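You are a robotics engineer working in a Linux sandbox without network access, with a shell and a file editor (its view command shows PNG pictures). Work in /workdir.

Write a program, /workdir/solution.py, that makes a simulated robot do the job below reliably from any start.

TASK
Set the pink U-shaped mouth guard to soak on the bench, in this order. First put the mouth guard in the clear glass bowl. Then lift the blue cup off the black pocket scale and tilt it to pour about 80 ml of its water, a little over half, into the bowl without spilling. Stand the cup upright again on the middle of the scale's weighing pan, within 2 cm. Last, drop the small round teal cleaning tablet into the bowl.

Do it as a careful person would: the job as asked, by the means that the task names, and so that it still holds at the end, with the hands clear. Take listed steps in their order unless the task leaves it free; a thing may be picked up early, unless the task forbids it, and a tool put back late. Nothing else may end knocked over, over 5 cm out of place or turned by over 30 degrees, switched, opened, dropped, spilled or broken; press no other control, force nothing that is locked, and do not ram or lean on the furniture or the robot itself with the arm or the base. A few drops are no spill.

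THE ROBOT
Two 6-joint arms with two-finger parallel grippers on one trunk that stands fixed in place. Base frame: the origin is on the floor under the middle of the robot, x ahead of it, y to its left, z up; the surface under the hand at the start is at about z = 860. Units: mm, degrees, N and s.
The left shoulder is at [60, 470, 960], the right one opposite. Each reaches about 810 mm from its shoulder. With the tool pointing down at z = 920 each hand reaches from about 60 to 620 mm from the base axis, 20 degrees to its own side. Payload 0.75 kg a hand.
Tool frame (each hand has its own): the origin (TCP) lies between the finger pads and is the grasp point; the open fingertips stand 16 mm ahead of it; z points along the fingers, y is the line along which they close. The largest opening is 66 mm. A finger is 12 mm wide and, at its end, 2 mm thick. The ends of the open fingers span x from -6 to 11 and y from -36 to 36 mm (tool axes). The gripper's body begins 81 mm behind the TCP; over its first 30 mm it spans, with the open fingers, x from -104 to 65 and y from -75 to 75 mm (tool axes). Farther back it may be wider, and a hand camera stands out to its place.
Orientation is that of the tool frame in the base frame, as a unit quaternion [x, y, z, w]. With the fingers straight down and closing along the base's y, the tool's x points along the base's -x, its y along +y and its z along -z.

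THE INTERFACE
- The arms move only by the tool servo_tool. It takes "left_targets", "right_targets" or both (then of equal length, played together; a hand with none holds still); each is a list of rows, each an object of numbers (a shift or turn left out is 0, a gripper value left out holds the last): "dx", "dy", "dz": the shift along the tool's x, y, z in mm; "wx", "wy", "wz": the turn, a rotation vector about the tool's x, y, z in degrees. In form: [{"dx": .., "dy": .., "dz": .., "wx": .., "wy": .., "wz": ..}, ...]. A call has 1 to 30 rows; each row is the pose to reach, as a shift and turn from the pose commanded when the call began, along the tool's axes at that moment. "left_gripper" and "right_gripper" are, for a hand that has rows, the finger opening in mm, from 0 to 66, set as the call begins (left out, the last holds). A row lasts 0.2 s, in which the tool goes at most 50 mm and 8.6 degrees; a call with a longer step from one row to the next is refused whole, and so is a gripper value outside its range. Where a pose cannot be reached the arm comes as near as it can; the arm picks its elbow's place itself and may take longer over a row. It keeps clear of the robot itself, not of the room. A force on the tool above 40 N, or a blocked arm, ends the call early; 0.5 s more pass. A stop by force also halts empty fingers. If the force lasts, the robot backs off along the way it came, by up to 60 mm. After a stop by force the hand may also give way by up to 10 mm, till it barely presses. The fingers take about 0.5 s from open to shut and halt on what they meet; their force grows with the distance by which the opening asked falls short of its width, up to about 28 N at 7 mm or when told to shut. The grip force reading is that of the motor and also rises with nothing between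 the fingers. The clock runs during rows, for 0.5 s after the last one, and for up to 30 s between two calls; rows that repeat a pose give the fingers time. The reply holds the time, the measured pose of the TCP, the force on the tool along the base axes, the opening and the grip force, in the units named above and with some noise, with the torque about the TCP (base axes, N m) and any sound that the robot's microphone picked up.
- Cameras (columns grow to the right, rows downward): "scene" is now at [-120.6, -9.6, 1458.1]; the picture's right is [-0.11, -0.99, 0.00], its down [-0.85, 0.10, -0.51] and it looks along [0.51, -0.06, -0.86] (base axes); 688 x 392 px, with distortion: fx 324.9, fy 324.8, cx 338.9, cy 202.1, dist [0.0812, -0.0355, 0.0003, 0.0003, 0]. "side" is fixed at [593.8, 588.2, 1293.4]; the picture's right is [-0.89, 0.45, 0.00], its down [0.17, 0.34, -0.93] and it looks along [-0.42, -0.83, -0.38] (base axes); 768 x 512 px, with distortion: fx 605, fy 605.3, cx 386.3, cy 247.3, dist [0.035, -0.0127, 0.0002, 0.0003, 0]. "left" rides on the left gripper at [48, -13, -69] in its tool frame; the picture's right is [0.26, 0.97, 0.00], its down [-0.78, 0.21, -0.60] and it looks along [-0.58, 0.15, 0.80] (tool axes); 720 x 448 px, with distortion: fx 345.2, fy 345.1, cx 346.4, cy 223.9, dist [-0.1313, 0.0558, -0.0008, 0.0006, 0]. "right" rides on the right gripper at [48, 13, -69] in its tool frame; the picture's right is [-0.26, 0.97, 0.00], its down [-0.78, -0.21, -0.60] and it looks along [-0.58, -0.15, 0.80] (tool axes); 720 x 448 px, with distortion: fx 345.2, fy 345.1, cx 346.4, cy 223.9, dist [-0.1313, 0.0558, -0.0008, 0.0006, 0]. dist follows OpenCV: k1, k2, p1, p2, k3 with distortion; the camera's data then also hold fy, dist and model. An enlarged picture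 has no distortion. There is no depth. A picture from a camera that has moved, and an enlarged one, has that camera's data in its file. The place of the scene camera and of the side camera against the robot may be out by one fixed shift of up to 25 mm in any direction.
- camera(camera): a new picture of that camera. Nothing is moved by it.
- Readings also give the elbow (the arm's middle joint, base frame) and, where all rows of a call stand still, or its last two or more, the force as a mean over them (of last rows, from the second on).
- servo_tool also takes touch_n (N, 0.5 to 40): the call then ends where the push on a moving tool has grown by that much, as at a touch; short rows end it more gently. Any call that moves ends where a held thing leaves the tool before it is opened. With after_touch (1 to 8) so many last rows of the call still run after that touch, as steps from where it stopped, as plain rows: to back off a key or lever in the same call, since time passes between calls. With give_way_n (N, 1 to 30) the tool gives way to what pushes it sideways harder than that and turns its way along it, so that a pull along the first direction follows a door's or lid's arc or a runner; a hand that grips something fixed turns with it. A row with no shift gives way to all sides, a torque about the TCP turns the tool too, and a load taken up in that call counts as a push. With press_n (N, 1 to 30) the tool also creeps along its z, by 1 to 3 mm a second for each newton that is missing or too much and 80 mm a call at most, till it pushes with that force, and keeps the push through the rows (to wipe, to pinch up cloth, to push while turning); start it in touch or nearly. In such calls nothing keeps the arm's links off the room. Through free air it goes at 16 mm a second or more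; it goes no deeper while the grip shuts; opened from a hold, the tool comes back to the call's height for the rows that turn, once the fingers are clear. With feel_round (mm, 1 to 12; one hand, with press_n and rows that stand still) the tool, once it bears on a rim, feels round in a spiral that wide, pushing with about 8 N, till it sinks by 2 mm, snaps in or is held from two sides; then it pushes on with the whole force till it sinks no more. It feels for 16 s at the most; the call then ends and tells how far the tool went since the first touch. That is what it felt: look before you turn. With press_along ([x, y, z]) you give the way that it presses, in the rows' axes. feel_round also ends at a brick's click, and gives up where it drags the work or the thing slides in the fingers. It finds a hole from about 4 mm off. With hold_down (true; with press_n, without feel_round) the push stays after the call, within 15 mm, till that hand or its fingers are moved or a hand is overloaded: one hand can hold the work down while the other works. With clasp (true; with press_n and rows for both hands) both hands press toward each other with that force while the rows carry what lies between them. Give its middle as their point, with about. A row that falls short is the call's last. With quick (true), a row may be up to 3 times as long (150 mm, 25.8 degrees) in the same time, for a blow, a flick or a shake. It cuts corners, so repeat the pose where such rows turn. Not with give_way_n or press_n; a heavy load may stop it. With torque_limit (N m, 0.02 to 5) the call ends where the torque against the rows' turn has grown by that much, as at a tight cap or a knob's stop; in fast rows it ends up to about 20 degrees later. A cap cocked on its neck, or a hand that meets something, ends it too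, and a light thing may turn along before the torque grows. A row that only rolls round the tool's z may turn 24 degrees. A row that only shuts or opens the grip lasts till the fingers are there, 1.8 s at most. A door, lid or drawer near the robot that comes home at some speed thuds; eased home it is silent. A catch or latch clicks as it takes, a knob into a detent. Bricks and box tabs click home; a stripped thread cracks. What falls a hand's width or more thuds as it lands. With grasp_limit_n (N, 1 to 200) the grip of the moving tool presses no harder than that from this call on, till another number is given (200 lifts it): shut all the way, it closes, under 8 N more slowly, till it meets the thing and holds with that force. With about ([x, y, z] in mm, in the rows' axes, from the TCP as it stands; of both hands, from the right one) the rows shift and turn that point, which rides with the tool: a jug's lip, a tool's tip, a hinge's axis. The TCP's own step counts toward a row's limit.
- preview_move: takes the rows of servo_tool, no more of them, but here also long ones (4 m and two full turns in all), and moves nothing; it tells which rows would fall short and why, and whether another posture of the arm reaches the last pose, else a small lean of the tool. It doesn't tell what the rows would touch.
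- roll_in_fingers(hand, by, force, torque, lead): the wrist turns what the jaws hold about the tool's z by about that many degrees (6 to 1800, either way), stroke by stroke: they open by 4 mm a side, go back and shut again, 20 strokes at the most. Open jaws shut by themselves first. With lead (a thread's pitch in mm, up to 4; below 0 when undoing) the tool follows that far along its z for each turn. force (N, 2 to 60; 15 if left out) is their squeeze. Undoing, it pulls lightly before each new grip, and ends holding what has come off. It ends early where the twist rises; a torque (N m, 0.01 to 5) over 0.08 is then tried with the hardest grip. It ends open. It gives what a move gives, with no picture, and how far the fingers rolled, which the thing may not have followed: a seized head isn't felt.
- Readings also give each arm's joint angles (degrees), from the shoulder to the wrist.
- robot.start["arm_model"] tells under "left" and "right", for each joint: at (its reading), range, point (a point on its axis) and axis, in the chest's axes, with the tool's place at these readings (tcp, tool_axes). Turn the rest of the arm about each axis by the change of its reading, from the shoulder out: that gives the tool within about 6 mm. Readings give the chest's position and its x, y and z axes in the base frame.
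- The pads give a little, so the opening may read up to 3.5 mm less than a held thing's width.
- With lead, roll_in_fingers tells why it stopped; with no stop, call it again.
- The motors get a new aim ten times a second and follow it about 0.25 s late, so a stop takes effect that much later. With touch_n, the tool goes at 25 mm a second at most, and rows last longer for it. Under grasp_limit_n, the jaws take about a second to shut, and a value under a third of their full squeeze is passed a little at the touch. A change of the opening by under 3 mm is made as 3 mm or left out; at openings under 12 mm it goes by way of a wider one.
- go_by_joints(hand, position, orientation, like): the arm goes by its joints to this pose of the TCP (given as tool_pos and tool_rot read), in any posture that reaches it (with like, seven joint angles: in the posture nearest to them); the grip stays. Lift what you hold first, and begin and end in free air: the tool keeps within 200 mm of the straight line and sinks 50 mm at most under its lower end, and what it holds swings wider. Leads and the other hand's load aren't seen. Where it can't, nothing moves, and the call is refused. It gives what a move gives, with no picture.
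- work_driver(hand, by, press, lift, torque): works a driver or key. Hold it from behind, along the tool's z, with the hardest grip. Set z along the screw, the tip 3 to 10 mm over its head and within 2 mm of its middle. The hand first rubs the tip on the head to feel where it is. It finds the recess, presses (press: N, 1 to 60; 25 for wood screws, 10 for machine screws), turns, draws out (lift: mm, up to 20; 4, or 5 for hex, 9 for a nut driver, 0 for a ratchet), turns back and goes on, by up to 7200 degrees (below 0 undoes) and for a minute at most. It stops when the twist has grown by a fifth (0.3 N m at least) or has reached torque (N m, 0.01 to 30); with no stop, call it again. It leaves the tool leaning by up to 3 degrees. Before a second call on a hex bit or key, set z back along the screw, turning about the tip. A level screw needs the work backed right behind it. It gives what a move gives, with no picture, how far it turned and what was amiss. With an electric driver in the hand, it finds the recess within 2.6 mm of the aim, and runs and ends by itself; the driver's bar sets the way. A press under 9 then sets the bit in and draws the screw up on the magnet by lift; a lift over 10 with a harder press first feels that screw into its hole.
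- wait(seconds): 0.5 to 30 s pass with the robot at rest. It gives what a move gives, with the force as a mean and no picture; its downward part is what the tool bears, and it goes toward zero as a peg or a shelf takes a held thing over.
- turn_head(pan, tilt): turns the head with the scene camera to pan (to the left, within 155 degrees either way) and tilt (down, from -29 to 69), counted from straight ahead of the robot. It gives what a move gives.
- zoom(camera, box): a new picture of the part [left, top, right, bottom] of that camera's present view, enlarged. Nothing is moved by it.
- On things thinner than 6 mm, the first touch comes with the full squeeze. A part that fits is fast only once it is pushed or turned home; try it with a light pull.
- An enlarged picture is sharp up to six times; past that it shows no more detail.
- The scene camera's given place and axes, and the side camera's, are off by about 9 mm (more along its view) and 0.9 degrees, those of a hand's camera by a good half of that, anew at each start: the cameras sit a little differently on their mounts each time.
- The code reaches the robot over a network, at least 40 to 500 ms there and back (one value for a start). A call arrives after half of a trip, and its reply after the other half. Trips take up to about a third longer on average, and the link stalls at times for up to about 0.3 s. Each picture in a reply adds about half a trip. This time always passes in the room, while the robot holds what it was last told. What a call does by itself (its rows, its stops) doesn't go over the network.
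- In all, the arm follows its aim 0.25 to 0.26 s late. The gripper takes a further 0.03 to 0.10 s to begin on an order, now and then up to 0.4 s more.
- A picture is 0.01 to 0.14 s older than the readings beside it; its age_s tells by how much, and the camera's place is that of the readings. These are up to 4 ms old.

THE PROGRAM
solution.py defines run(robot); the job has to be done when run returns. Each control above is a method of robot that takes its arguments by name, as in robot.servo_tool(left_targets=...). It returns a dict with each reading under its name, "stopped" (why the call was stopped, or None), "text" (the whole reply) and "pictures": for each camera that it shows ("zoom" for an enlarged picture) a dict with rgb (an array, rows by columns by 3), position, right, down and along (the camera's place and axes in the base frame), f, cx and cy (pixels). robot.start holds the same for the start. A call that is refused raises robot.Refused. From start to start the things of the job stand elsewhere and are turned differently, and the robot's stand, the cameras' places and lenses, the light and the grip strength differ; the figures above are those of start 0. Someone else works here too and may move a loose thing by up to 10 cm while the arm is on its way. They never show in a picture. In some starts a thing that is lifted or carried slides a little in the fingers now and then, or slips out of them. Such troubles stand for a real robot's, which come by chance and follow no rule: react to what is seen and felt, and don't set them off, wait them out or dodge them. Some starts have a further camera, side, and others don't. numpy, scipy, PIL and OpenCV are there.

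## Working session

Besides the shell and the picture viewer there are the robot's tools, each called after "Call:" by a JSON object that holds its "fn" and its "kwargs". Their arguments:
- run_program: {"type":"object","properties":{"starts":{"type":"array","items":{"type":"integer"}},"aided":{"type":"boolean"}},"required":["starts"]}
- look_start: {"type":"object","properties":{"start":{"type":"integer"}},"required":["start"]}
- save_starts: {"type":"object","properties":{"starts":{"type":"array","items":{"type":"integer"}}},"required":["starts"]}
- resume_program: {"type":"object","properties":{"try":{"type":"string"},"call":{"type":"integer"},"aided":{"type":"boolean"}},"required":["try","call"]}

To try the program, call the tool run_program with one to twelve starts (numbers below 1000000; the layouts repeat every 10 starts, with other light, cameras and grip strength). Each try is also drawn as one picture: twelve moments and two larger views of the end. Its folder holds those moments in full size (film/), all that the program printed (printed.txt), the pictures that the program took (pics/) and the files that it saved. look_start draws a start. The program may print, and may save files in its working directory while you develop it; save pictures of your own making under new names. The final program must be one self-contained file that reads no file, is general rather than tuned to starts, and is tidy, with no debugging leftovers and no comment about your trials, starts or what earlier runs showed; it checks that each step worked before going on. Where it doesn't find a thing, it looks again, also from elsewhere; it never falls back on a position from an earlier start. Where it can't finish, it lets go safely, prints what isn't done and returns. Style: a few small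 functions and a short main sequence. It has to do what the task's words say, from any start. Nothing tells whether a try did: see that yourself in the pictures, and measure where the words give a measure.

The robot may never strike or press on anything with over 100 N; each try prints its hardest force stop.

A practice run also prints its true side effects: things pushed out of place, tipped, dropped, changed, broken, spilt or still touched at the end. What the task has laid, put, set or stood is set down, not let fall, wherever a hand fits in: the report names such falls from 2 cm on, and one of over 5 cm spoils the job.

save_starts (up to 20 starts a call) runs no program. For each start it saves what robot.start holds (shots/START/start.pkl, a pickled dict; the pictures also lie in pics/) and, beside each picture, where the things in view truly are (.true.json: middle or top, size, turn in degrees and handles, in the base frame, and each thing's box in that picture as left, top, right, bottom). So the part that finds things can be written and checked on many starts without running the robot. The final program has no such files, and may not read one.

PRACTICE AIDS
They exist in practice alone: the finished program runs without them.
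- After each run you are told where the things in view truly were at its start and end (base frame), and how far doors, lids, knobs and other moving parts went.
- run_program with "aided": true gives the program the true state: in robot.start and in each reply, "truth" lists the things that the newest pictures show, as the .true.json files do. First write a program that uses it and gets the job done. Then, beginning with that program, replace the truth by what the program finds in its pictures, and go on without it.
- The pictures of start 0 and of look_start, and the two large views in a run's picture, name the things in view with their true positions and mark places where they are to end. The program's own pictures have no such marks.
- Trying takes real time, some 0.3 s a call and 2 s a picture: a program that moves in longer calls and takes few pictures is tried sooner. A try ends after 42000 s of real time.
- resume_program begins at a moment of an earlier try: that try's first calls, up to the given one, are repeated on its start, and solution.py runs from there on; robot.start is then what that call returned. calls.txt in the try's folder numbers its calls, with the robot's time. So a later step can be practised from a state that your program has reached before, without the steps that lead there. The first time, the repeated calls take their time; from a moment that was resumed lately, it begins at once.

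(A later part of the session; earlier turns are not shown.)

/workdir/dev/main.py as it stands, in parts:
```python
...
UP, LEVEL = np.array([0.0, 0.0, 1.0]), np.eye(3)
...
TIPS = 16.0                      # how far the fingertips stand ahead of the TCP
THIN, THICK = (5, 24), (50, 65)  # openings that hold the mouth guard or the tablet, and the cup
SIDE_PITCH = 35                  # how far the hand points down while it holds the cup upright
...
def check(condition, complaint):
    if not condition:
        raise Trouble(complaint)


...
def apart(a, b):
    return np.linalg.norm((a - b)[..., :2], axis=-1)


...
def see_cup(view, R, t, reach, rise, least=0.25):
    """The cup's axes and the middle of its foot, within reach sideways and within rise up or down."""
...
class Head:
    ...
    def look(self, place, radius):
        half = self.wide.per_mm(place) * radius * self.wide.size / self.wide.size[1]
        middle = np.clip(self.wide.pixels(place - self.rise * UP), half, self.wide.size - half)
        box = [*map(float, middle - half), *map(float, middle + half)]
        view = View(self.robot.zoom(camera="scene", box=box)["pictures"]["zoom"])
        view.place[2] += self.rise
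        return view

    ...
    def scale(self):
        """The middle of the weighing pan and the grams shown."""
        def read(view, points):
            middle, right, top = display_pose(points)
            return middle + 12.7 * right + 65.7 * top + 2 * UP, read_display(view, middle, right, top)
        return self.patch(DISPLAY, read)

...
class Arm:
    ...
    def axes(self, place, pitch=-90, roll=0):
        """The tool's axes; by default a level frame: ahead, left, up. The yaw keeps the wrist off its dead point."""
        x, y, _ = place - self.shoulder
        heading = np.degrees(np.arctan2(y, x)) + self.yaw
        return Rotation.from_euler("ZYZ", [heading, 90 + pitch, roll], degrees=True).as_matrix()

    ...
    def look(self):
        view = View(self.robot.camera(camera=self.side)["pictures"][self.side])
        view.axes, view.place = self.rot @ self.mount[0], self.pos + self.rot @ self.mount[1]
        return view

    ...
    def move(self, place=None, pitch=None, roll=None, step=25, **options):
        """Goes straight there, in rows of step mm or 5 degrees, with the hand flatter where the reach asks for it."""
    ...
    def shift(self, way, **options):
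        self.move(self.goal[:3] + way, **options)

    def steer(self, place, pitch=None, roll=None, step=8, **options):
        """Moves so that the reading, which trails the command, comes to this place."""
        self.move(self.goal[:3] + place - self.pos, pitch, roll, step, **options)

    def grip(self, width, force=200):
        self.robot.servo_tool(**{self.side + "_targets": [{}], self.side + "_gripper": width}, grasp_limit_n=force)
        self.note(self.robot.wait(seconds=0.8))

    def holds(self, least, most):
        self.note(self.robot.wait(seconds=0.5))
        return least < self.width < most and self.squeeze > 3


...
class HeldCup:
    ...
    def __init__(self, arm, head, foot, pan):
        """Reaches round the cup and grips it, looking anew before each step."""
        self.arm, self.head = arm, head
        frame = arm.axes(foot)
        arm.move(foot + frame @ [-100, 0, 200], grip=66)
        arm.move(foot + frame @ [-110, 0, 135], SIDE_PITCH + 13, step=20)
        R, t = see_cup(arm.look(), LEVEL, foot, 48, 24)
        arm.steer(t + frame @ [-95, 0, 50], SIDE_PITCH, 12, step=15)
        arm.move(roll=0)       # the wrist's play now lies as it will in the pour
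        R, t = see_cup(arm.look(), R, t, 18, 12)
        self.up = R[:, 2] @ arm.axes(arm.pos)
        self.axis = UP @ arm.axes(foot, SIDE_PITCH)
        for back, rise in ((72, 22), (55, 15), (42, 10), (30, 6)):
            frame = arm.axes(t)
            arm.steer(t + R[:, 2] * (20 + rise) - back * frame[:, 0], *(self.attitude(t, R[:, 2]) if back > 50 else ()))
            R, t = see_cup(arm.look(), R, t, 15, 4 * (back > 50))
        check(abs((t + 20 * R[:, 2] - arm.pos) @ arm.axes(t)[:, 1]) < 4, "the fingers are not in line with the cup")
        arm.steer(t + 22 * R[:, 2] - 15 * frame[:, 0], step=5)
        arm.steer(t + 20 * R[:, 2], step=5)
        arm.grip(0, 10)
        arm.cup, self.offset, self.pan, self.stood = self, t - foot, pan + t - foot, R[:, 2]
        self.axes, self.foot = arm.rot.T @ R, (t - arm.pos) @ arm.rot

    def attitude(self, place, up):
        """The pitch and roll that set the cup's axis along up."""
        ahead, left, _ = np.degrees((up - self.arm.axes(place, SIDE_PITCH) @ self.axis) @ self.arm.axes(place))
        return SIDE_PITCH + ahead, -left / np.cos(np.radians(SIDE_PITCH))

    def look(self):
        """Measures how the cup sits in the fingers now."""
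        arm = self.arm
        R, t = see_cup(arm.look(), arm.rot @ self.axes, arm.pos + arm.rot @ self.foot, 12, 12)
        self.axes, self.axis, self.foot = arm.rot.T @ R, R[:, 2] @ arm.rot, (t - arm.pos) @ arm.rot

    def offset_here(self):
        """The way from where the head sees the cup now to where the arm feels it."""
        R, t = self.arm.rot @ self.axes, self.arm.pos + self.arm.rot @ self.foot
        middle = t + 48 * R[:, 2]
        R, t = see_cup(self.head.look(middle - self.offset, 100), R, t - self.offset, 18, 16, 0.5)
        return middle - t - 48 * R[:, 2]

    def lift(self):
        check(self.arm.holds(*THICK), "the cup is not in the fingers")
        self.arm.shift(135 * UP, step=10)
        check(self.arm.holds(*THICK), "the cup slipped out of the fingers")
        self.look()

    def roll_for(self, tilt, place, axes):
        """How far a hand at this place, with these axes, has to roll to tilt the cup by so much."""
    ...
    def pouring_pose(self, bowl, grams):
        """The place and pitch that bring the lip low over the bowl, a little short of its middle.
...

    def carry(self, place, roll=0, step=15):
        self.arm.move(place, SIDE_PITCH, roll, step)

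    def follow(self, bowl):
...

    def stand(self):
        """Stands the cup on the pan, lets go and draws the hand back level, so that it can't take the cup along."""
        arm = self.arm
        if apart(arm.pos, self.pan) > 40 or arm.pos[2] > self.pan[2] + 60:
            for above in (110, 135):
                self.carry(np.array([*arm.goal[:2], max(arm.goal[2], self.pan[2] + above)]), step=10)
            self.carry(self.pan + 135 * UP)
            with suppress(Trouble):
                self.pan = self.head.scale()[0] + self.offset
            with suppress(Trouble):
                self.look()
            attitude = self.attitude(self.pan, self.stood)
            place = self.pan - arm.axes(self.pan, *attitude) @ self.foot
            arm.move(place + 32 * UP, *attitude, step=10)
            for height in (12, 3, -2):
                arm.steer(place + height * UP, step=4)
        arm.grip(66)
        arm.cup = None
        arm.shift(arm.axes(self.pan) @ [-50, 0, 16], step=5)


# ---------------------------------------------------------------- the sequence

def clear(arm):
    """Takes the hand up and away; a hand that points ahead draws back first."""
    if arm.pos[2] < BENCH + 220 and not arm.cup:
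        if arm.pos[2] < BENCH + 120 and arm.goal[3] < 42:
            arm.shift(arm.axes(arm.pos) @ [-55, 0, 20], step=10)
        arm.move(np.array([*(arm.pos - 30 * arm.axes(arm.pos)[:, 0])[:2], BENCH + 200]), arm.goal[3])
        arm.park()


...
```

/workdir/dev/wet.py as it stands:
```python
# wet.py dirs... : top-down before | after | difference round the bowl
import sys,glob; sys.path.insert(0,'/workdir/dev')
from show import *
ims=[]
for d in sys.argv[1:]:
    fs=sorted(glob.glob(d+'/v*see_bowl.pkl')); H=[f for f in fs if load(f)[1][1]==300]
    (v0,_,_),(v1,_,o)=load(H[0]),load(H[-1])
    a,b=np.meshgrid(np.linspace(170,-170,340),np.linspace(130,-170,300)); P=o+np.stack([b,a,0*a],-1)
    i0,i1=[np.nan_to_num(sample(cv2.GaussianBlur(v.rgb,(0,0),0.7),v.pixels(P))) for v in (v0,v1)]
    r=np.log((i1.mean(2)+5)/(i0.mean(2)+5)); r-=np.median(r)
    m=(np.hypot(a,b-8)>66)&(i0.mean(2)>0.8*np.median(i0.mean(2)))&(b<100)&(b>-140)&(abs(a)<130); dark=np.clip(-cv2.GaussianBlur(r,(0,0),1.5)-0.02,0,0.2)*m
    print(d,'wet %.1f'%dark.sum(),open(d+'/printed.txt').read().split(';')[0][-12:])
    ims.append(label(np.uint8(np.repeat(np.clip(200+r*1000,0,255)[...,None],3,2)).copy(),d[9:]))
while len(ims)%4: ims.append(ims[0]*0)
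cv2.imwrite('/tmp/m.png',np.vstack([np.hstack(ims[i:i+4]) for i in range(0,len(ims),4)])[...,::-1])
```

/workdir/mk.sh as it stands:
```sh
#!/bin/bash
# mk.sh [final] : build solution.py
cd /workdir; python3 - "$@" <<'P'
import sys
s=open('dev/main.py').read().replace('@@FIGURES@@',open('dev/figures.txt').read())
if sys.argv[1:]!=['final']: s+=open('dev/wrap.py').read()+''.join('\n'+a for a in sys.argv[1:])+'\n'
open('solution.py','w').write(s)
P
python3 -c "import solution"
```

View /tmp/m.png

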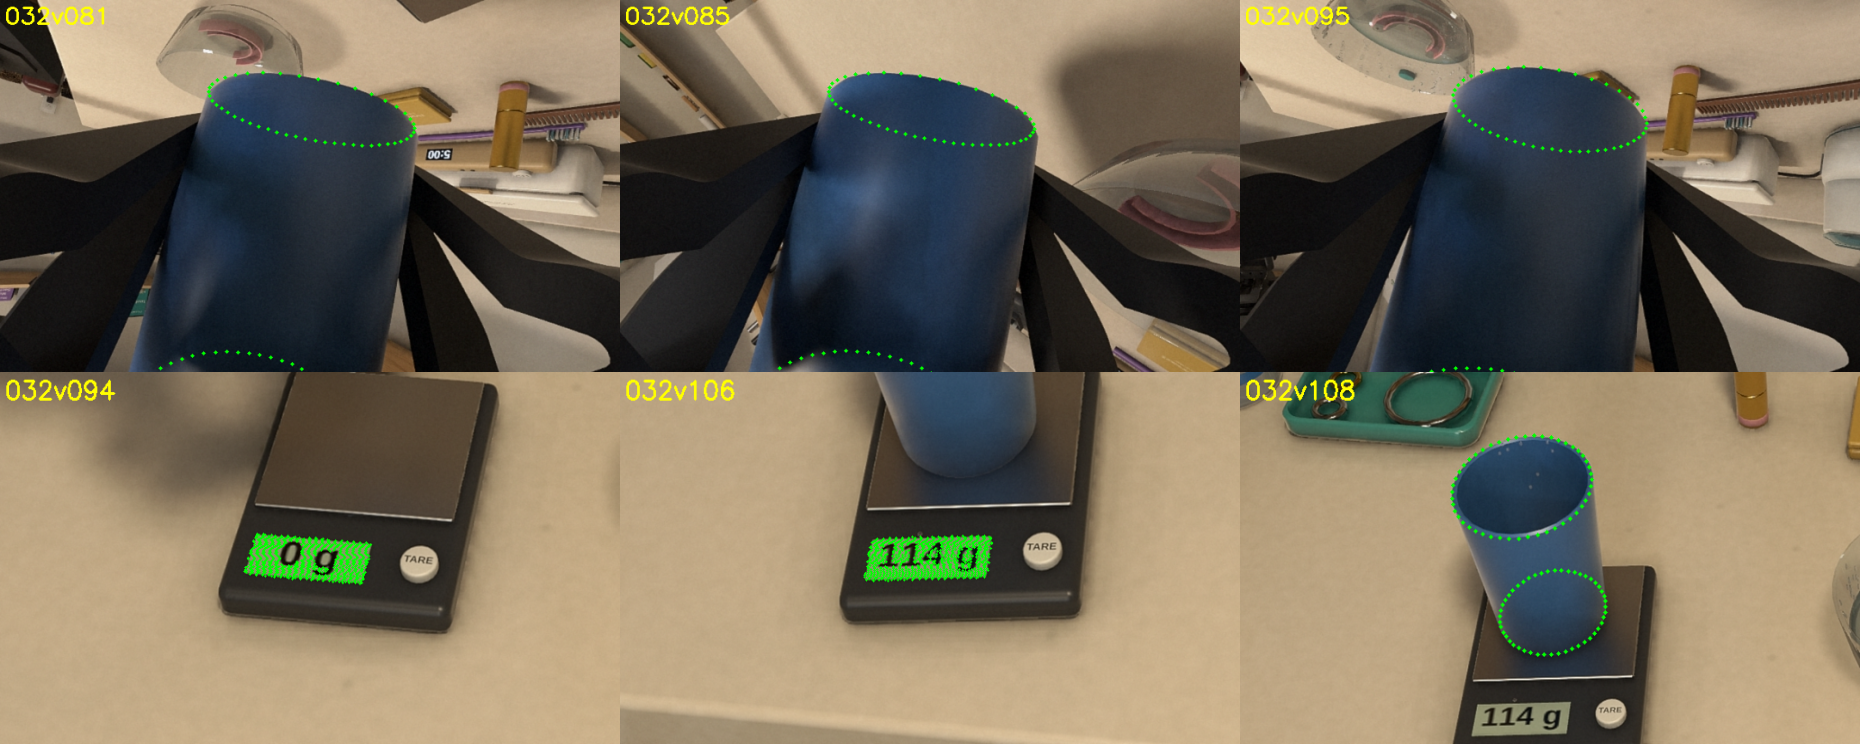

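```bash
cd /workdir; cp dev/main.py dev/main_032.py; python3 - <<'P'
s=open('dev/main.py').read()
def rep(a,b):
    global s
    assert s.count(a)==1,(s.count(a),a)
    s=s.replace(a,b)
rep('THIN, THICK = (5, 24), (50, 65) ','THIN, THICK = (5, 24), (45, 70) ')
rep('''        self.axes, self.foot = arm.rot.T @ R, (t - arm.pos) @ arm.rot

''','''        self.note(R, t)

    def note(self, R, t):
        """Keeps the cup's axes and foot in the tool frame."""
        self.axes, self.foot, self.width = self.arm.rot.T @ R, (t - self.arm.pos) @ self.arm.rot, self.arm.width
        self.axis = self.axes[:, 2]

''')
rep('''        return SIDE_PITCH + ahead, -left''','''        return SIDE_PITCH + np.clip(ahead, -10, 10), -left''')
rep('''        """Measures how the cup sits in the fingers now."""
        arm = self.arm
        R, t = see_cup(arm.look(), arm.rot @ self.axes, arm.pos + arm.rot @ self.foot, 12, 12)
        self.axes, self.axis, self.foot = arm.rot.T @ R, R[:, 2] @ arm.rot, (t - arm.pos) @ arm.rot
''','''        """Measures how the cup sits in the fingers now. If it has slid down, its taper has pushed them apart."""
        arm = self.arm
        foot = self.foot - self.axis * 8 * max(arm.width - self.width, 0)
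        self.note(*see_cup(arm.look(), arm.rot @ self.axes, arm.pos + arm.rot @ foot, 15, 12))

    def check_grip(self):
        check(self.arm.holds(*THICK), "the cup slipped out of the fingers")
        self.look()
        check(-self.foot @ self.axis < 35, "the cup has slid down in the fingers")
''')
rep('''        check(self.arm.holds(*THICK), "the cup slipped out of the fingers")
        self.look()

    def roll_for''','''        self.check_grip()

    def roll_for''')
rep('''    def carry(self, place, roll=0, step=15):
        self.arm.move(place, SIDE_PITCH, roll, step)
''','''    def carry(self, place):
        self.arm.move(place, SIDE_PITCH, 0, step=15)
''')
rep('''        arm = self.arm
        self.look()
        place, pitch = self.pouring_pose''','''        arm = self.arm
        self.check_grip()
        place, pitch = self.pouring_pose''')
rep('''        self.look()
        arm.steer(self.pouring_pose(bowl + self.offset_here(), wanted)[0])
''','''        self.check_grip()
        arm.steer(self.pouring_pose(bowl + self.offset_here(), wanted)[0] + 35 * UP)
        arm.shift(-35 * UP, step=8)       # the arm sags on a move sideways, but not on the way down
''')
a=s.index('    def stand(self):'); b=s.index('# ---------------------------------------------------------------- the sequence')
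s=s[:a]+'''    def set_down(self):
        """Brings the cup over the pan, wherever that is now, and lowers it upright onto it."""
        arm = self.arm
        with suppress(Trouble):
            self.look()
        height = self.pan[2] + 115 - self.foot @ self.axis
        arm.shift(max(height - arm.goal[2], 1) * UP, step=10)
        self.carry(arm.goal[:3])
        self.carry(np.array([*self.pan[:2], height]))
        with suppress(Trouble):
            self.pan = self.head.scale()[0] + self.offset
        with suppress(Trouble):
            self.look()
        attitude = self.attitude(self.pan, self.stood)
        place = self.pan - arm.axes(self.pan, *attitude) @ self.foot
        arm.move(place + 32 * UP, *attitude, step=10)
        for height in (12, 3, -2):
            arm.steer(place + height * UP, step=4)
        arm.shift((arm.pos[2] + 4 - arm.goal[2]) * UP)       # the arm no longer presses, but stays down

    def stand(self):
        """Stands the cup on the pan and draws the open fingers back, between the pan and the cup's wider part."""
        arm = self.arm
        if arm.holds(*THICK) and np.linalg.norm(arm.pos + arm.rot @ self.foot - self.pan) > 15:
            self.set_down()
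        free = np.array([*arm.pos[:2], (arm.pos + arm.rot @ self.foot)[2] + 27])
        arm.grip(66)
        arm.cup = None
        for back in (0, 12, 28, 50):
            arm.steer(free + arm.axes(free) @ [-back, 0, back / 6], step=5)


'''+s[b:]
rep('arm.goal[3] < 42:','arm.goal[3] < SIDE_PITCH + 11:')
open('dev/main.py','w').write(s)
P
grep -n "pitch\|att" runs/032_start20[149]/log.txt | grep -E "let_go_in_bowl|r clear" | cut -c1-150 | sed -n 1,26p; ./mk.sh
```

```text
runs/032_start201/log.txt:28:#30 r let_go_in_bowl pos [ 439.5   40.  1030.2] att [46.1 90. ] lag [ 0.4  2.5 -1.9] w 13.0 F [-12. -17.  -4.]
runs/032_start201/log.txt:30:#32 r let_go_in_bowl pos [472.5  40.3 986.6] att [50.7 90. ] lag [ 3.  -1.  -3.1] w 13.0 F [-16. -20.  -6.]
runs/032_start201/log.txt:32:#34 r let_go_in_bowl pos [486.1  52.9 965. ] att [51. 90.] lag [ 1.5  1.  -3.3] w 13.0 F [-19. -22.  -6.]
runs/032_start201/log.txt:34:#36 r let_go_in_bowl pos [494.6  63.  947.9] att [50.8 90. ] lag [-0.3  3.  -1. ] w 13.0 F [-19. -24.  -4.]
runs/032_start201/log.txt:35:#38 r let_go_in_bowl pos [504.1  82.3 935.3] att [47.9 90. ] lag [ 1.4  2.  -0.1] w 13.0 F [-18. -24.  -1.]
runs/032_start201/log.txt:36:#39 r let_go_in_bowl pos [506.1  84.7 915.4] att [49.2 90. ] lag [ 1.1 -1.1 -2.2] w 13.0 F [-19. -23.  -2.]
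runs/032_start201/log.txt:37:#40 r let_go_in_bowl pos [504.7  82.6 904.1] att [50.8 90. ] lag [ 2.1 -2.1 -4.9] w 13.0 F [-8. -9.  2.]
runs/032_start201/log.txt:39:#43 r let_go_in_bowl pos [504.3  81.4 930.7] att [46.8 90. ] lag [ 2.5 -0.9 28.5] w 20.9 F [-2. -2. -9.]
runs/032_start201/log.txt:40:#44 r let_go_in_bowl pos [ 483.1   55.4 1010.1] att [46.8 90. ] lag [-0.1 -4.4 20.6] w 20.9 F [19. 25.  3.]
runs/032_start201/log.txt:41:#45 r clear pos [ 467.9   36.7 1042.7] att [46.8 90. ] lag [-3.6 -4.7 17.3] w 20.9 F [18. 20.  5.]
runs/032_start201/log.txt:123:#131 r let_go_in_bowl pos [ 440.8   38.8 1004.2] att [46.1 90. ] lag [-0.7  3.7 -1.7] w 18.4 F [-12. -17.  -3.]
runs/032_start201/log.txt:125:#133 r let_go_in_bowl pos [469.4  40.2 967. ] att [50.7 90. ] lag [ 3.9  0.2 -3.1] w 18.4 F [-16. -19.  -3.]
runs/032_start201/log.txt:127:#135 r let_go_in_bowl pos [486.2  55.  940.6] att [50.9 90. ] lag [ 2.3  0.5 -2. ] w 18.4 F [-18. -20.  -3.]
runs/032_start201/log.txt:129:#137 r let_go_in_bowl pos [493.4  63.8 925.2] att [50.6 90. ] lag [ 1.1  3.4 -0.4] w 18.4 F [-18. -22.  -2.]
runs/032_start201/log.txt:130:#139 r let_go_in_bowl pos [501.8  76.9 939.8] att [50.1 90. ] lag [-1.5  1.9 -1.5] w 18.4 F [-20. -26.  -4.]
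runs/032_start201/log.txt:131:#140 r let_go_in_bowl pos [500.6  76.8 921.2] att [50.6 90. ] lag [-2.3  1.1 -6.4] w 18.4 F [5. 6. 5.]
runs/032_start201/log.txt:132:#141 r let_go_in_bowl pos [499.9  76.5 906.1] att [50.6 90. ] lag [-2.5  0.6 -8.3] w 18.4 F [4. 4. 6.]
runs/032_start201/log.txt:134:#144 r let_go_in_bowl pos [497.8  76.  931.2] att [49.6 90. ] lag [-0.4  1.1 26.6] w 26.6 F [-0.  0. -6.]
runs/032_start201/log.txt:135:#145 r let_go_in_bowl pos [ 476.4   49.9 1008.8] att [49.6 90. ] lag [-2.9 -2.5 20.3] w 26.6 F [19. 24.  4.]
runs/032_start201/log.txt:136:#146 r clear pos [ 460.4   29.7 1041.8] att [49.6 90. ] lag [-2.8 -3.2 18.2] w 26.6 F [18. 22.  5.]
runs/032_start204/log.txt:28:#31 r let_go_in_bowl pos [ 435.4   54.9 1022.4] att [ 40.1 -90. ] lag [-0.7  3.9  0.2] w 13.3 F [-10. -16.  -2.]
runs/032_start204/log.txt:30:#33 r let_go_in_bowl pos [ 434.4   67.8 1004.6] att [ 49.7 -90. ] lag [-1.2  2.7 -1.3] w 13.3 F [-12. -20.  -5.]
runs/032_start204/log.txt:32:#35 r let_go_in_bowl pos [446.4  85.4 975.9] att [ 49.7 -90. ] lag [ 0.6  1.8 -1.7] w 13.3 F [-16. -23.  -5.]
runs/032_start204/log.txt:34:#37 r let_go_in_bowl pos [459.8 105.8 946.5] att [ 46.4 -90. ] lag [-0.3  3.2  0.3] w 13.3 F [-15. -23.  -2.]
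runs/032_start204/log.txt:35:#39 r let_go_in_bowl pos [471.4 125.4 940.1] att [ 42.9 -90. ] lag [-0.9  2.  -0.5] w 13.3 F [-6. -9.  2.]
runs/032_start204/log.txt:36:#40 r let_go_in_bowl pos [471.5 126.1 918.5] att [ 44.8 -90. ] lag [-1.5  0.4 -3. ] w 13.3 F [-16. -24.  -1.]
```

Call:
{"fn": "run_program", "kwargs": {"starts": [202,203,206,208], "aided": true}}

```text
start 202: the program ran to its end; ended at 183 s after 162 calls; force stops 0; side effects: none; picture: runs/033_start202/film.png
truly, at the start (base frame, mm): mouth guard middle [246.0, -172.0, 865.0], turned -150.0 degrees; glass blending bowl middle [393.0, -142.0, 885.0], turned 46.0 degrees; rinse cup middle [376.0, 159.0, 927.0], turned -90.0 degrees; pocket scale pan top [376.0, 159.0, 879.0], turned -90.0 degrees; cleaning tablet middle [316.0, -249.0, 864.0], turned -151.0 degrees; tare button middle [312.0, 125.0, 879.0], slid to -0.0 (shut 0.0, open 3.0); pocket scale middle [356.0, 159.0, 869.0], turned -90.0 degrees; lipstick cap middle [546.0, 117.0, 910.0], turned -90.0 degrees; battery test button middle [531.0, -289.0, 883.0], slid to -0.0 (shut 0.0, open 3.0); lipstick middle [546.0, 117.0, 893.0], turned -90.0 degrees; sunday morning lid middle [515.0, -383.0, 884.0], turned to -0.0 degrees (shut 0.0, open 110.0); bronzer compact lid middle [546.0, 17.0, 872.0], turned to -0.0 degrees (shut 0.0, open 120.0); battery tester middle [564.0, -268.0, 877.0], turned -90.0 degrees; bronzer compact middle [546.0, 17.0, 864.0], turned -90.0 degrees; monday morning lid middle [515.0, -409.0, 884.0], turned to -0.0 degrees (shut 0.0, open 110.0); tuesday morning lid middle [515.0, -436.0, 884.0], turned to -0.0 degrees (shut 0.0, open 110.0)
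truly, at the end (base frame, mm): mouth guard middle [386.0, -138.0, 877.0], turned 134.0 degrees; glass blending bowl middle [397.0, -137.0, 885.0], turned 50.0 degrees; rinse cup middle [376.0, 160.0, 927.0], turned -94.0 degrees; pocket scale pan top [376.0, 159.0, 879.0], turned -90.0 degrees; cleaning tablet middle [415.0, -136.0, 869.0], turned 121.0 degrees; distilled water bottle cap middle [549.0, 477.0, 1021.0], turned -90.0 degrees; distilled water bottle middle [549.0, 477.0, 943.0], turned -90.0 degrees; wednesday morning lid middle [515.0, -462.0, 884.0], turned to -0.0 degrees (shut 0.0, open 110.0); thursday morning lid middle [515.0, -489.0, 884.0], turned to -0.0 degrees (shut 0.0, open 110.0); tuesday morning lid middle [515.0, -436.0, 884.0], turned to -0.0 degrees (shut 0.0, open 110.0); friday morning lid middle [514.0, -515.0, 884.0], turned to -0.0 degrees (shut 0.0, open 110.0); monday morning lid middle [515.0, -409.0, 884.0], turned to -0.0 degrees (shut 0.0, open 110.0); saturday morning lid middle [514.0, -541.0, 884.0], turned to -0.0 degrees (shut 0.0, open 110.0); sunday morning lid middle [515.0, -383.0, 884.0], turned to -0.0 degrees (shut 0.0, open 110.0); morning pill organizer middle [517.0, -462.0, 871.0], turned -90.0 degrees; silver ring middle [520.0, 398.0, 867.0], turned -90.0 degrees
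truly, parts that move: tare button slides from 0 (shut) to 3 (open) mm: -0 at the start, -0 to -0 on the way, -0 at the end; battery test button slides from 0 (shut) to 3 (open) mm: -0 at the start, -0 to -0 on the way, -0 at the end; sunday morning lid turns from 0 (shut) to 110 (open) degrees: -0 at the start, -0 to -0 on the way, -0 at the end; bronzer compact lid turns from 0 (shut) to 120 (open) degrees: -0 at the start, -0 to -0 on the way, -0 at the end; monday morning lid turns from 0 (shut) to 110 (open) degrees: -0 at the start, -0 to -0 on the way, -0 at the end; tuesday morning lid turns from 0 (shut) to 110 (open) degrees: -0 at the start, -0 to -0 on the way, -0 at the end; wednesday morning lid turns from 0 (shut) to 110 (open) degrees: -0 at the start, -0 to -0 on the way, -0 at the end; thursday morning lid turns from 0 (shut) to 110 (open) degrees: -0 at the start, -0 to -0 on the way, -0 at the end
Poured 81 g; the cup stands 1 mm off the middle.
Done.

start 203: the program ran to its end; ended at 227 s after 160 calls; force stops 0; side effects: none; picture: runs/033_start203/film.png
truly, at the start (base frame, mm): mouth guard middle [353.0, -203.0, 865.0], turned 67.0 degrees; glass blending bowl middle [356.0, -58.0, 885.0], turned -16.0 degrees; rinse cup middle [373.0, 105.0, 927.0], turned -90.0 degrees; pocket scale pan top [373.0, 105.0, 879.0], turned -90.0 degrees; cleaning tablet middle [325.0, -291.0, 864.0], turned 6.0 degrees; distilled water bottle cap middle [542.0, 426.0, 1021.0], turned -90.0 degrees; distilled water bottle middle [542.0, 426.0, 943.0], turned -90.0 degrees; press-on nail strip middle [532.0, 536.0, 866.0], turned -90.0 degrees; silver ring middle [514.0, 346.0, 867.0], turned -90.0 degrees; nail polish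 cap middle [552.0, 636.0, 913.0], turned -90.0 degrees; tare button middle [309.0, 71.0, 879.0], slid to -0.0 (shut 0.0, open 3.0); battery test button middle [531.0, -341.0, 883.0], slid to -0.0 (shut 0.0, open 3.0); gold ring middle [544.0, 346.0, 866.0], turned -90.0 degrees; jewelry dish middle [532.0, 306.0, 868.0], turned -90.0 degrees; nail polish bottle middle [552.0, 636.0, 878.0], turned -90.0 degrees; bangle middle [532.0, 284.0, 867.0], turned -90.0 degrees
truly, at the end (base frame, mm): mouth guard middle [348.0, -55.0, 874.0], turned 107.0 degrees; glass blending bowl middle [355.0, -58.0, 885.0], turned -16.0 degrees; rinse cup middle [369.0, 111.0, 927.0], turned -99.0 degrees; pocket scale pan top [373.0, 105.0, 879.0], turned -90.0 degrees; cleaning tablet middle [364.0, -70.0, 879.0], turned -58.0 degrees; distilled water bottle cap middle [542.0, 426.0, 1021.0], turned -90.0 degrees; distilled water bottle middle [542.0, 426.0, 943.0], turned -90.0 degrees; monday morning lid middle [516.0, -462.0, 884.0], turned to -0.0 degrees (shut 0.0, open 110.0); tuesday morning lid middle [516.0, -488.0, 884.0], turned to -0.0 degrees (shut 0.0, open 110.0); sunday morning lid middle [516.0, -435.0, 884.0], turned to -0.0 degrees (shut 0.0, open 110.0); wednesday morning lid middle [516.0, -514.0, 884.0], turned to -0.0 degrees (shut 0.0, open 110.0); thursday morning lid middle [516.0, -541.0, 884.0], turned to -0.0 degrees (shut 0.0, open 110.0); friday morning lid middle [516.0, -567.0, 884.0], turned to -0.0 degrees (shut 0.0, open 110.0); morning pill organizer middle [518.0, -514.0, 871.0], turned -90.0 degrees; saturday morning lid middle [516.0, -594.0, 884.0], turned to -0.0 degrees (shut 0.0, open 110.0); battery test button middle [531.0, -341.0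, 883.0], slid to -0.0 (shut 0.0, open 3.0)
truly, parts that move: tare button slides from 0 (shut) to 3 (open) mm: -0 at the start, -0 to -0 on the way, -0 at the end; battery test button slides from 0 (shut) to 3 (open) mm: -0 at the start, -0 to -0 on the way, -0 at the end; monday morning lid turns from 0 (shut) to 110 (open) degrees: -0 at the start, -0 to -0 on the way, -0 at the end; tuesday morning lid turns from 0 (shut) to 110 (open) degrees: -0 at the start, -0 to -0 on the way, -0 at the end; sunday morning lid turns from 0 (shut) to 110 (open) degrees: -0 at the start, -0 to -0 on the way, -0 at the end; wednesday morning lid turns from 0 (shut) to 110 (open) degrees: -0 at the start, -0 to -0 on the way, -0 at the end; thursday morning lid turns from 0 (shut) to 110 (open) degrees: -0 at the start, -0 to -0 on the way, -0 at the end; friday morning lid turns from 0 (shut) to 110 (open) degrees: -0 at the start, -0 to -0 on the way, -0 at the end
Poured 75 g; the cup stands 8 mm off the middle.
Done.

start 206: the program ran to its end; ended at 201 s after 160 calls; force stops 0; side effects: none; picture: runs/033_start206/film.png
truly, at the start (base frame, mm): mouth guard middle [333.0, -308.0, 865.0], turned -123.0 degrees; glass blending bowl middle [375.0, -131.0, 885.0], turned -86.0 degrees; rinse cup middle [440.0, 82.0, 927.0], turned -96.0 degrees; pocket scale pan top [440.0, 82.0, 879.0], turned -96.0 degrees; cleaning tablet middle [478.0, -225.0, 864.0], turned -27.0 degrees; tare button middle [372.0, 55.0, 879.0], slid to -0.0 (shut 0.0, open 3.0); pocket scale middle [420.0, 84.0, 869.0], turned -96.0 degrees; lipstick cap middle [605.0, 25.0, 910.0], turned -96.0 degrees; battery test button middle [552.0, -379.0, 883.0], slid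 to -0.0 (shut 0.0, open 3.0); lipstick middle [605.0, 25.0, 893.0], turned -96.0 degrees; bronzer compact lid middle [595.0, -74.0, 872.0], turned to -0.0 degrees (shut 0.0, open 120.0); battery tester middle [586.0, -360.0, 877.0], turned -96.0 degrees; bronzer compact middle [595.0, -74.0, 864.0], turned -96.0 degrees; sunday morning lid middle [527.0, -470.0, 884.0], turned to -0.0 degrees (shut 0.0, open 110.0); monday morning lid middle [524.0, -496.0, 884.0], turned to -0.0 degrees (shut 0.0, open 110.0); top middle bench drawer middle [452.0, -120.0, 713.0], slid to 0.0 (shut 0.0, open 359.0)
truly, at the end (base frame, mm): mouth guard middle [363.0, -138.0, 876.0], turned 140.0 degrees; glass blending bowl middle [376.0, -132.0, 885.0], turned -86.0 degrees; rinse cup middle [440.0, 84.0, 927.0], turned -98.0 degrees; pocket scale pan top [440.0, 82.0, 879.0], turned -96.0 degrees; cleaning tablet middle [389.0, -127.0, 873.0], turned -101.0 degrees; monday morning lid middle [524.0, -496.0, 884.0], turned to -0.0 degrees (shut 0.0, open 110.0); sunday morning lid middle [527.0, -470.0, 884.0], turned to -0.0 degrees (shut 0.0, open 110.0); tuesday morning lid middle [521.0, -523.0, 884.0], turned to -0.0 degrees (shut 0.0, open 110.0); wednesday morning lid middle [519.0, -549.0, 884.0], turned to -0.0 degrees (shut 0.0, open 110.0); thursday morning lid middle [516.0, -575.0, 884.0], turned to -0.0 degrees (shut 0.0, open 110.0); friday morning lid middle [513.0, -602.0, 884.0], turned to -0.0 degrees (shut 0.0, open 110.0); morning pill organizer middle [521.0, -549.0, 871.0], turned -96.0 degrees; saturday morning lid middle [511.0, -628.0, 884.0], turned to -0.0 degrees (shut 0.0, open 110.0); distilled water bottle cap middle [641.0, 383.0, 1021.0], turned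 -96.0 degrees; battery test button middle [552.0, -379.0, 883.0], slid to -0.0 (shut 0.0, open 3.0); distilled water bottle middle [641.0, 383.0, 943.0], turned -96.0 degrees
truly, parts that move: tare button slides from 0 (shut) to 3 (open) mm: -0 at the start, -0 to -0 on the way, -0 at the end; battery test button slides from 0 (shut) to 3 (open) mm: -0 at the start, -0 to -0 on the way, -0 at the end; bronzer compact lid turns from 0 (shut) to 120 (open) degrees: -0 at the start, -0 to -0 on the way, -0 at the end; sunday morning lid turns from 0 (shut) to 110 (open) degrees: -0 at the start, -0 to -0 on the way, -0 at the end; monday morning lid turns from 0 (shut) to 110 (open) degrees: -0 at the start, -0 to -0 on the way, -0 at the end; top middle bench drawer slides from 0 (shut) to 359 (open) mm: 0 at the start, 0 to 0 on the way, 0 at the end; tuesday morning lid turns from 0 (shut) to 110 (open) degrees: -0 at the start, -0 to -0 on the way, -0 at the end; wednesday morning lid turns from 0 (shut) to 110 (open) degrees: -0 at the start, -0 to -0 on the way, -0 at the end
Poured 82 g; the cup stands 2 mm off the middle.
Done.

start 208: the program ran to its end; ended at 250 s after 160 calls; force stops 0; side effects: none; picture: runs/033_start208/film.png
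truly, at the start (base frame, mm): mouth guard middle [281.0, -207.0, 865.0], turned 0.0 degrees; glass blending bowl middle [417.0, -36.0, 885.0], turned 127.0 degrees; rinse cup middle [444.0, 135.0, 927.0], turned -96.0 degrees; pocket scale pan top [444.0, 135.0, 879.0], turned -96.0 degrees; cleaning tablet middle [441.0, -192.0, 864.0], turned -107.0 degrees; tare button middle [377.0, 108.0, 879.0], slid to -0.0 (shut 0.0, open 3.0); pocket scale middle [424.0, 137.0, 869.0], turned -96.0 degrees; lipstick cap middle [609.0, 79.0, 910.0], turned -96.0 degrees; lipstick middle [609.0, 79.0, 893.0], turned -96.0 degrees; bronzer compact lid middle [599.0, -21.0, 872.0], turned to -0.0 degrees (shut 0.0, open 120.0); bronzer compact middle [599.0, -21.0, 864.0], turned -96.0 degrees; battery test button middle [557.0, -325.0, 883.0], slid to -0.0 (shut 0.0, open 3.0)
truly, at the end (base frame, mm): mouth guard middle [407.0, -38.0, 877.0], turned -150.0 degrees; glass blending bowl middle [417.0, -36.0, 885.0], turned 127.0 degrees; rinse cup middle [444.0, 139.0, 927.0], turned -95.0 degrees; pocket scale pan top [444.0, 135.0, 879.0], turned -96.0 degrees; cleaning tablet middle [418.0, -43.0, 869.0], turned 178.0 degrees; wednesday morning lid middle [524.0, -496.0, 884.0], turned to -0.0 degrees (shut 0.0, open 110.0); tuesday morning lid middle [527.0, -470.0, 884.0], turned to -0.0 degrees (shut 0.0, open 110.0); thursday morning lid middle [522.0, -522.0, 884.0], turned to -0.0 degrees (shut 0.0, open 110.0); monday morning lid middle [529.0, -443.0, 884.0], turned to -0.0 degrees (shut 0.0, open 110.0); friday morning lid middle [519.0, -548.0, 884.0], turned to -0.0 degrees (shut 0.0, open 110.0); sunday morning lid middle [532.0, -417.0, 884.0], turned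 to -0.0 degrees (shut 0.0, open 110.0); saturday morning lid middle [516.0, -575.0, 884.0], turned to -0.0 degrees (shut 0.0, open 110.0); morning pill organizer middle [527.0, -496.0, 871.0], turned -96.0 degrees; distilled water bottle cap middle [645.0, 437.0, 1021.0], turned -96.0 degrees; battery test button middle [557.0, -325.0, 883.0], slid to -0.0 (shut 0.0, open 3.0); distilled water bottle middle [645.0, 437.0, 943.0], turned -96.0 degrees
truly, parts that move: tare button slides from 0 (shut) to 3 (open) mm: -0 at the start, -0 to -0 on the way, -0 at the end; bronzer compact lid turns from 0 (shut) to 120 (open) degrees: -0 at the start, -0 to -0 on the way, -0 at the end; battery test button slides from 0 (shut) to 3 (open) mm: -0 at the start, -0 to -0 on the way, -0 at the end; wednesday morning lid turns from 0 (shut) to 110 (open) degrees: -0 at the start, -0 to -0 on the way, -0 at the end; tuesday morning lid turns from 0 (shut) to 110 (open) degrees: -0 at the start, -0 to -0 on the way, -0 at the end; thursday morning lid turns from 0 (shut) to 110 (open) degrees: -0 at the start, -0 to -0 on the way, -0 at the end; monday morning lid turns from 0 (shut) to 110 (open) degrees: -0 at the start, -0 to -0 on the way, -0 at the end; friday morning lid turns from 0 (shut) to 110 (open) degrees: -0 at the start, -0 to -0 on the way, -0 at the end
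Poured 74 g; the cup stands 4 mm off the middle.
Done.
```

```bash
cd /workdir/runs; for s in 202 203; do echo == $s; sed -n '/l grip (0, 10)/,/l park/p' 033_start$s/log.txt | grep -v -E "patch|see_bowl|grams|l clear|l park|true [gt]" | cut -c1-130; done; grep "true b" 033_start202/log.txt; python3 ../dev/lip.py 033_*; python3 ../dev/wet.py 033_*
```

```text
== 202
#76 l grip (0, 10) pos [382.3 150.7 909.4] w 59.6 sq 9.2
      true c [ 382.  153. 1049.] tilt 1 #78
#78 l lift pos [ 384.3  149.3 1025. ] att [32.7  2.3] lag [ 0.5 -0.9 19.2] w 59.6 F [ -0.  -2. -11.]
  #80 fit see_cup [ 384.1  149.4 1002.9] axis [-1.3  0.7 57.3] q 0.42
      true c [ 385.    3. 1042.] tilt 2 #81
#81 l follow pos [ 387.2    1.1 1017. ] att [35.  0.] lag [ 1.1 -5.3  2.7] w 59.6 F [-12.  12.  -5.]
STATE 82
  #84 fit see_cup [386.7  -0.4 994.5] axis [-0.2  1.6 57.3] q 0.43
      true c [ 308. -202. 1046.] tilt 3 #85
#85 l pour pos [ 312.  -200.1 1019.3] att [33.7  0. ] lag [-0.5 -0.3  7.3] w 59.6 F [-15.  30.  -8.]
      true c [ 322. -198.  999.] tilt 39 #87
#87 l pour pos [ 312.2 -200.8  977.2] att [ 35.  -45.9] lag [-0.7  0.4 -0.6] w 59.6 F [ 3. -4.  5.]
  #89 fit see_cup [ 299.1 -205.3  959.9] axis [32.7 10.1 45.9] q 0.40
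  #90 fit see_cup [ 309.9 -215.2  962.4] axis [32.2 12.4 45.7] q 0.78
      true c [ 318. -185.  960.] tilt 39 #91
#91 l pour pos [ 307.4 -187.2  938.7] att [ 35.  -45.9] lag [ 2.2  1.2 35.3] w 59.6 F [ 15. -30.  -6.]
      true c [ 318. -183.  945.] tilt 39 #92
#92 l pour pos [ 307.3 -186.1  924.5] att [ 35.  -45.9] lag [ 2.3  0.1 14.5] w 59.6 F [  8. -15.   0.]
      true b [ 397. -137.  885.] tilt 0 #94
#94 l pour pos [ 308.4 -185.1  922.8] att [ 35.  -45.9] lag [ 1.2 -0.9 16.2] w 59.4 F [  6. -11.  -1.]
      true c [ 320. -182.  943.] tilt 39 #95
  #96 fit see_cup [ 295.2 -188.   905.2] axis [33.7  8.4 45.6] q 0.43
      true c [ 320. -185. 1008.] tilt 40 #97
#97 l set_down pos [ 309.8 -186.2  985.8] att [ 35.  -45.9] lag [-0.2  0.2 39.9] w 59.4 F [ -1.  -1. -10.]
      true c [ 306. -190. 1024.] tilt 3 #98
#98 l set_down pos [ 309.8 -187.2  996.9] att [35.  0.] lag [-0.2  1.2 28.8] w 59.4 F [-5.  7. -8.]
      true c [ 381.  151. 1038.] tilt 2 #99
#99 l set_down pos [ 382.5  147.  1013.9] att [35.  0.] lag [-0.6  2.  11.8] w 59.4 F [ 11. -10.  -3.]
  #102 fit see_cup [381.6 146.6 991.7] axis [ 0.7  0.6 57.3] q 0.40
      true c [376. 156. 965.] tilt 0 #103
#103 l set_down pos [380.7 149.3 945.8] att [33.6  1.5] lag [ 1.1  1.3 -3.1] w 59.4 F [-0. -3.  6.]
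      true c [376. 158. 940.] tilt 0 #104
#104 l set_down pos [381.9 150.8 921.9] att [33.6  1.5] lag [ 1.   1.1 -2.3] w 59.4 F [ 0. -3.  5.]
      true c [376. 158. 931.] tilt 0 #105
#105 l set_down pos [382.3 150.9 913.3] att [33.6  1.5] lag [ 0.5  0.8 -1.9] w 59.4 F [ 1. -1.  4.]
      true c [376. 158. 927.] tilt 0 #106
#106 l set_down pos [382.3 150.8 909.2] att [33.6  1.5] lag [-0.   0.6 -2.3] w 59.4 F [ 1. -2.  7.]
#107 l set_down pos [381.8 150.8 908.9] att [33.6  1.5] lag [0.5 0.6 4.3] w 59.4 F [ 1.  1. -1.]
#109 l grip (66,) pos [381.9 149.7 909.7] w 65.9 sq 0.0
#110 l stand pos [380.  150.2 907.9] att [33.6  1.5] lag [2.2 2.3 9.3] w 65.9 F [ 8. -5. -6.]
#111 l stand pos [376.5 160.  915.6] att [33.6  1.5] lag [2.3 4.  9.5] w 65.9 F [10. -8. -8.]
#112 l stand pos [370.  178.2 918.9] att [33.6  1.5] lag [2.2 1.9 9. ] w 65.9 F [12. -8. -7.]
#113 l stand pos [361.  195.9 922. ] att [33.6  1.5] lag [1.7 2.1 9. ] w 65.9 F [12. -7. -6.]
== 203
#74 l grip (0, 10) pos [369.1 102.4 897. ] w 59.1 sq 9.4
      true c [ 371.  108. 1035.] tilt 2 #76
#76 l lift pos [ 370.5  101.2 1009.1] att [35.3  0.5] lag [-1.3 -1.  23.8] w 58.8 F [  0.  -1. -12.]
  #78 fit see_cup [369.1 103.5 988.1] axis [ 0.5  2.1 57.3] q 0.42
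      true c [ 341.   93. 1020.] tilt 2 #79
#79 l follow pos [339.9  86.3 993.9] att [35.  0.] lag [-3.2  0.9 15.5] w 58.8 F [ 13. -11.  -3.]
STATE 80
  #82 fit see_cup [338.6  88.  972.7] axis [ 0.3  3.2 57.2] q 0.46
      true c [ 268. -103. 1031.] tilt 2 #83
#83 l pour pos [ 265.1 -111.  1005.7] att [35.  0.] lag [-2.4 -3.9  8.3] w 58.8 F [-10.  18.  -4.]
      true c [ 279. -105.  984.] tilt 37 #85
#85 l pour pos [ 264.1 -115.2  962.3] att [ 35.  -45.6] lag [-1.4  0.3  1.7] w 58.8 F [ 0. -2.  3.]
  #87 fit see_cup [ 250.7 -116.9  944.6] axis [31.9 11.6 46.1] q 0.44
  #88 fit see_cup [ 233.3 -112.1  945. ] axis [32.6  9.6 46.1] q 0.75
      true c [ 281. -102.  979.] tilt 37 #89
#89 l pour pos [ 265.9 -111.9  957.3] att [ 35.  -45.6] lag [-0.5  0.7 19.3] w 58.8 F [ 2. -5. -5.]
      true c [ 280. -101.  961.] tilt 37 #90
#90 l pour pos [ 265.3 -111.9  939.8] att [ 35.  -45.6] lag [0.1 0.7 1.8] w 58.8 F [ 2. -2.  4.]
#92 l pour pos [ 265.4 -111.4  938.5] att [ 35.  -45.6] lag [0.  0.2 3.1] w 58.8 F [-1.  3.  2.]
  #94 fit see_cup [ 252.2 -113.4  921.8] axis [32.  12.2 46. ] q 0.44
      true c [ 282. -101. 1001.] tilt 37 #95
#95 l set_down pos [ 267.  -110.5  979.3] att [ 35.  -45.6] lag [-1.6 -0.7 35.7] w 58.8 F [ -0.  -1. -11.]
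      true c [ 270. -105. 1009.] tilt 2 #96
#96 l set_down pos [ 267.  -112.   983.2] att [35.  0.] lag [-1.6  0.8 31.8] w 58.8 F [  5. -10.  -6.]
      true c [ 371.  107. 1026.] tilt 2 #97
#97 l set_down pos [370.5 100.3 999.7] att [35.  0.] lag [-1.3  3.  15.3] w 58.8 F [ 13. -10.  -4.]
  #100 fit see_cup [369.3 102.  978.3] axis [-0.   3.4 57.2] q 0.45
      true c [372. 108. 960.] tilt 1 #101
#101 l set_down pos [372.1 100.  933.2] att [39.6  0.8] lag [-1.9  0.3 -1.2] w 58.1 F [1. 0. 3.]
      true c [370. 110. 939.] tilt 1 #102
#102 l set_down pos [370.8 100.1 912.6] att [39.6  0.8] lag [-2.5  0.6 -1.9] w 57.0 F [ 2. -0.  4.]
      true c [370. 110. 930.] tilt 1 #103
#103 l set_down pos [370.4 100.  903.4] att [39.6  0.8] lag [-2.8  0.9 -2.3] w 57.0 F [ 1. -2.  5.]
      true c [370. 110. 927.] tilt 1 #104
#104 l set_down pos [370.6  99.9 900.1] att [39.6  0.8] lag [-3.2  1.4 -4.5] w 57.0 F [ 1. -3.  6.]
#105 l set_down pos [369.3 101.4 899.3] att [39.6  0.8] lag [-1.9 -0.1  4.8] w 57.0 F [ 2. -4. -1.]
#107 l grip (66,) pos [368.5 102.3 898.6] w 66.1 sq 0.0
#108 l stand pos [367.  103.6 896.4] att [39.6  0.8] lag [ 1.2 -3.2 14.2] w 66.1 F [-3.  3. -5.]
#109 l stand pos [368.5 108.9 907.7] att [39.6  0.8] lag [-2.1  0.5 13.5] w 66.1 F [ 10. -11.  -7.]
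#110 l stand pos [359.9 126.9 911.4] att [39.6  0.8] lag [-2.3  1.4 11.9] w 66.1 F [ 11. -12.  -5.]
#111 l stand pos [351.7 149.  914.5] att [39.6  0.8] lag [-1.8  0.7 10.8] w 66.1 F [ 10. -10.  -6.]
      true b [ 393. -142.  885.] tilt 0 #1
      true b [ 397. -137.  885.] tilt 0 #94
033_start202 pitch 35.0 onset [-21.  -6.  98.] end [-18.   5.  77.] tilt true/fit 39.0 37.1 guard [-2. -5.] Poured 81 g
033_start203 pitch 35.0 onset [-22. -10. 114.] end [-22.   4.  93.] tilt true/fit 37.0 36.4 guard [-6. -4.] Poured 75 g
033_start206 pitch 35.0 onset [-20. -11. 104.] end [-16.   1.  82.] tilt true/fit 40.0 38.2 guard [-6. -1.] Poured 82 g
033_start208 pitch 35.0 onset [-19. -20. 132.] end [-21.  -7. 113.] tilt true/fit 38.0 36.3 guard [-6. -6.] Poured 74 g
033_start202 wet 365.5 Poured 81 g
033_start203 wet 54.1 Poured 75 g
033_start206 wet 9.0 Poured 82 g
033_start208 wet 15.7 Poured 74 g
```

```bash
cd /workdir; python3 - <<'P'
s=open('dev/main.py').read()
def rep(a,b):
    global s
    assert s.count(a)==1,(s.count(a),a)
    s=s.replace(a,b)
rep('''        arm.steer(self.pouring_pose(bowl + self.offset_here(), wanted)[0] + 35 * UP)
        arm.shift(-35 * UP, step=8)       # the arm sags on a move sideways, but not on the way down
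''','''        place = self.pouring_pose(bowl + self.offset_here(), wanted)[0]
        arm.steer(place + 38 * UP)       # the arm may sag by so much on a move sideways
        for _ in range(2):
            arm.shift(min(place[2] - arm.pos[2], 0) * UP, step=8)
''')
open('dev/main.py','w').write(s)
P
./mk.sh; sed -n '28,42p' runs/032_start204/log.txt | cut -c1-140; python3 dev/track.py runs/032_start204; cat dev/track.py
```

```text
#31 r let_go_in_bowl pos [ 435.4   54.9 1022.4] att [ 40.1 -90. ] lag [-0.7  3.9  0.2] w 13.3 F [-10. -16.  -2.]
  #32 fit see_bowl [454.3  95.8 859.1] axis [-1.6  0.2 57.3] q 0.41
#33 r let_go_in_bowl pos [ 434.4   67.8 1004.6] att [ 49.7 -90. ] lag [-1.2  2.7 -1.3] w 13.3 F [-12. -20.  -5.]
  #34 fit see_bowl [455.6  95.1 858.1] axis [-1.3 -0.1 57.3] q 0.34
#35 r let_go_in_bowl pos [446.4  85.4 975.9] att [ 49.7 -90. ] lag [ 0.6  1.8 -1.7] w 13.3 F [-16. -23.  -5.]
  #36 fit see_bowl [458.9 107.2 845.3] axis [ 1.4 -1.9 57.3] q 0.23
#37 r let_go_in_bowl pos [459.8 105.8 946.5] att [ 46.4 -90. ] lag [-0.3  3.2  0.3] w 13.3 F [-15. -23.  -2.]
#39 r let_go_in_bowl pos [471.4 125.4 940.1] att [ 42.9 -90. ] lag [-0.9  2.  -0.5] w 13.3 F [-6. -9.  2.]
#40 r let_go_in_bowl pos [471.5 126.1 918.5] att [ 44.8 -90. ] lag [-1.5  0.4 -3. ] w 13.3 F [-16. -24.  -1.]
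#41 r let_go_in_bowl pos [470.8 125.7 907.9] att [ 46.2 -90. ] lag [-1.3 -0.9 -6.8] w 13.3 F [1. 2. 5.]
#43 r grip (21.3,) pos [470.7 125.7 907.9] w 21.1 sq 0.1
#44 r let_go_in_bowl pos [469.5 124.  929.6] att [ 42.3 -90. ] lag [-0.   0.8 31.5] w 21.1 F [ 3.  4. -7.]
#45 r let_go_in_bowl pos [ 448.1   93.8 1009.6] att [ 42.3 -90. ] lag [-2.2 -3.  19.9] w 21.1 F [16. 23.  2.]
#46 r clear pos [ 434.7   73.7 1041.2] att [ 42.3 -90. ] lag [-3.6 -4.6 18.8] w 21.1 F [14. 20.  3.]
#48 r park pos [ 300.8 -470.2 1147.1] att [90.  0.] lag [-0.9  0.1  3. ] w 21.1 F [-4.  2. -9.]
runs/032_start204 bowl 10>49 [5. 5.]
# where the head saw the bowl and the display, call by call (changes only)
import sys,glob; sys.path.insert(0,'/workdir/dev')
from show import *
for d in sys.argv[1:]:
    out=[]; last={}
    for f in sorted(glob.glob(d+'/v*see_bowl.pkl')+glob.glob(d+'/v*read_display.pkl')):
        v,a,o=load(f)
        if o is None or v.size[0]==720: continue
        k,p=('bowl',o) if 'bowl' in f else ('scale',a[0]); n=int(f.split('/')[-1][1:4])
        if n>9 and k in last and apart(p,last[k][1])>2: out.append('%s %d>%d %s'%(k,last[k][0],n,np.round((p-last[k][1])[:2])))
        if n>8: last[k]=n,p
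    print(d,'; '.join(out))
```

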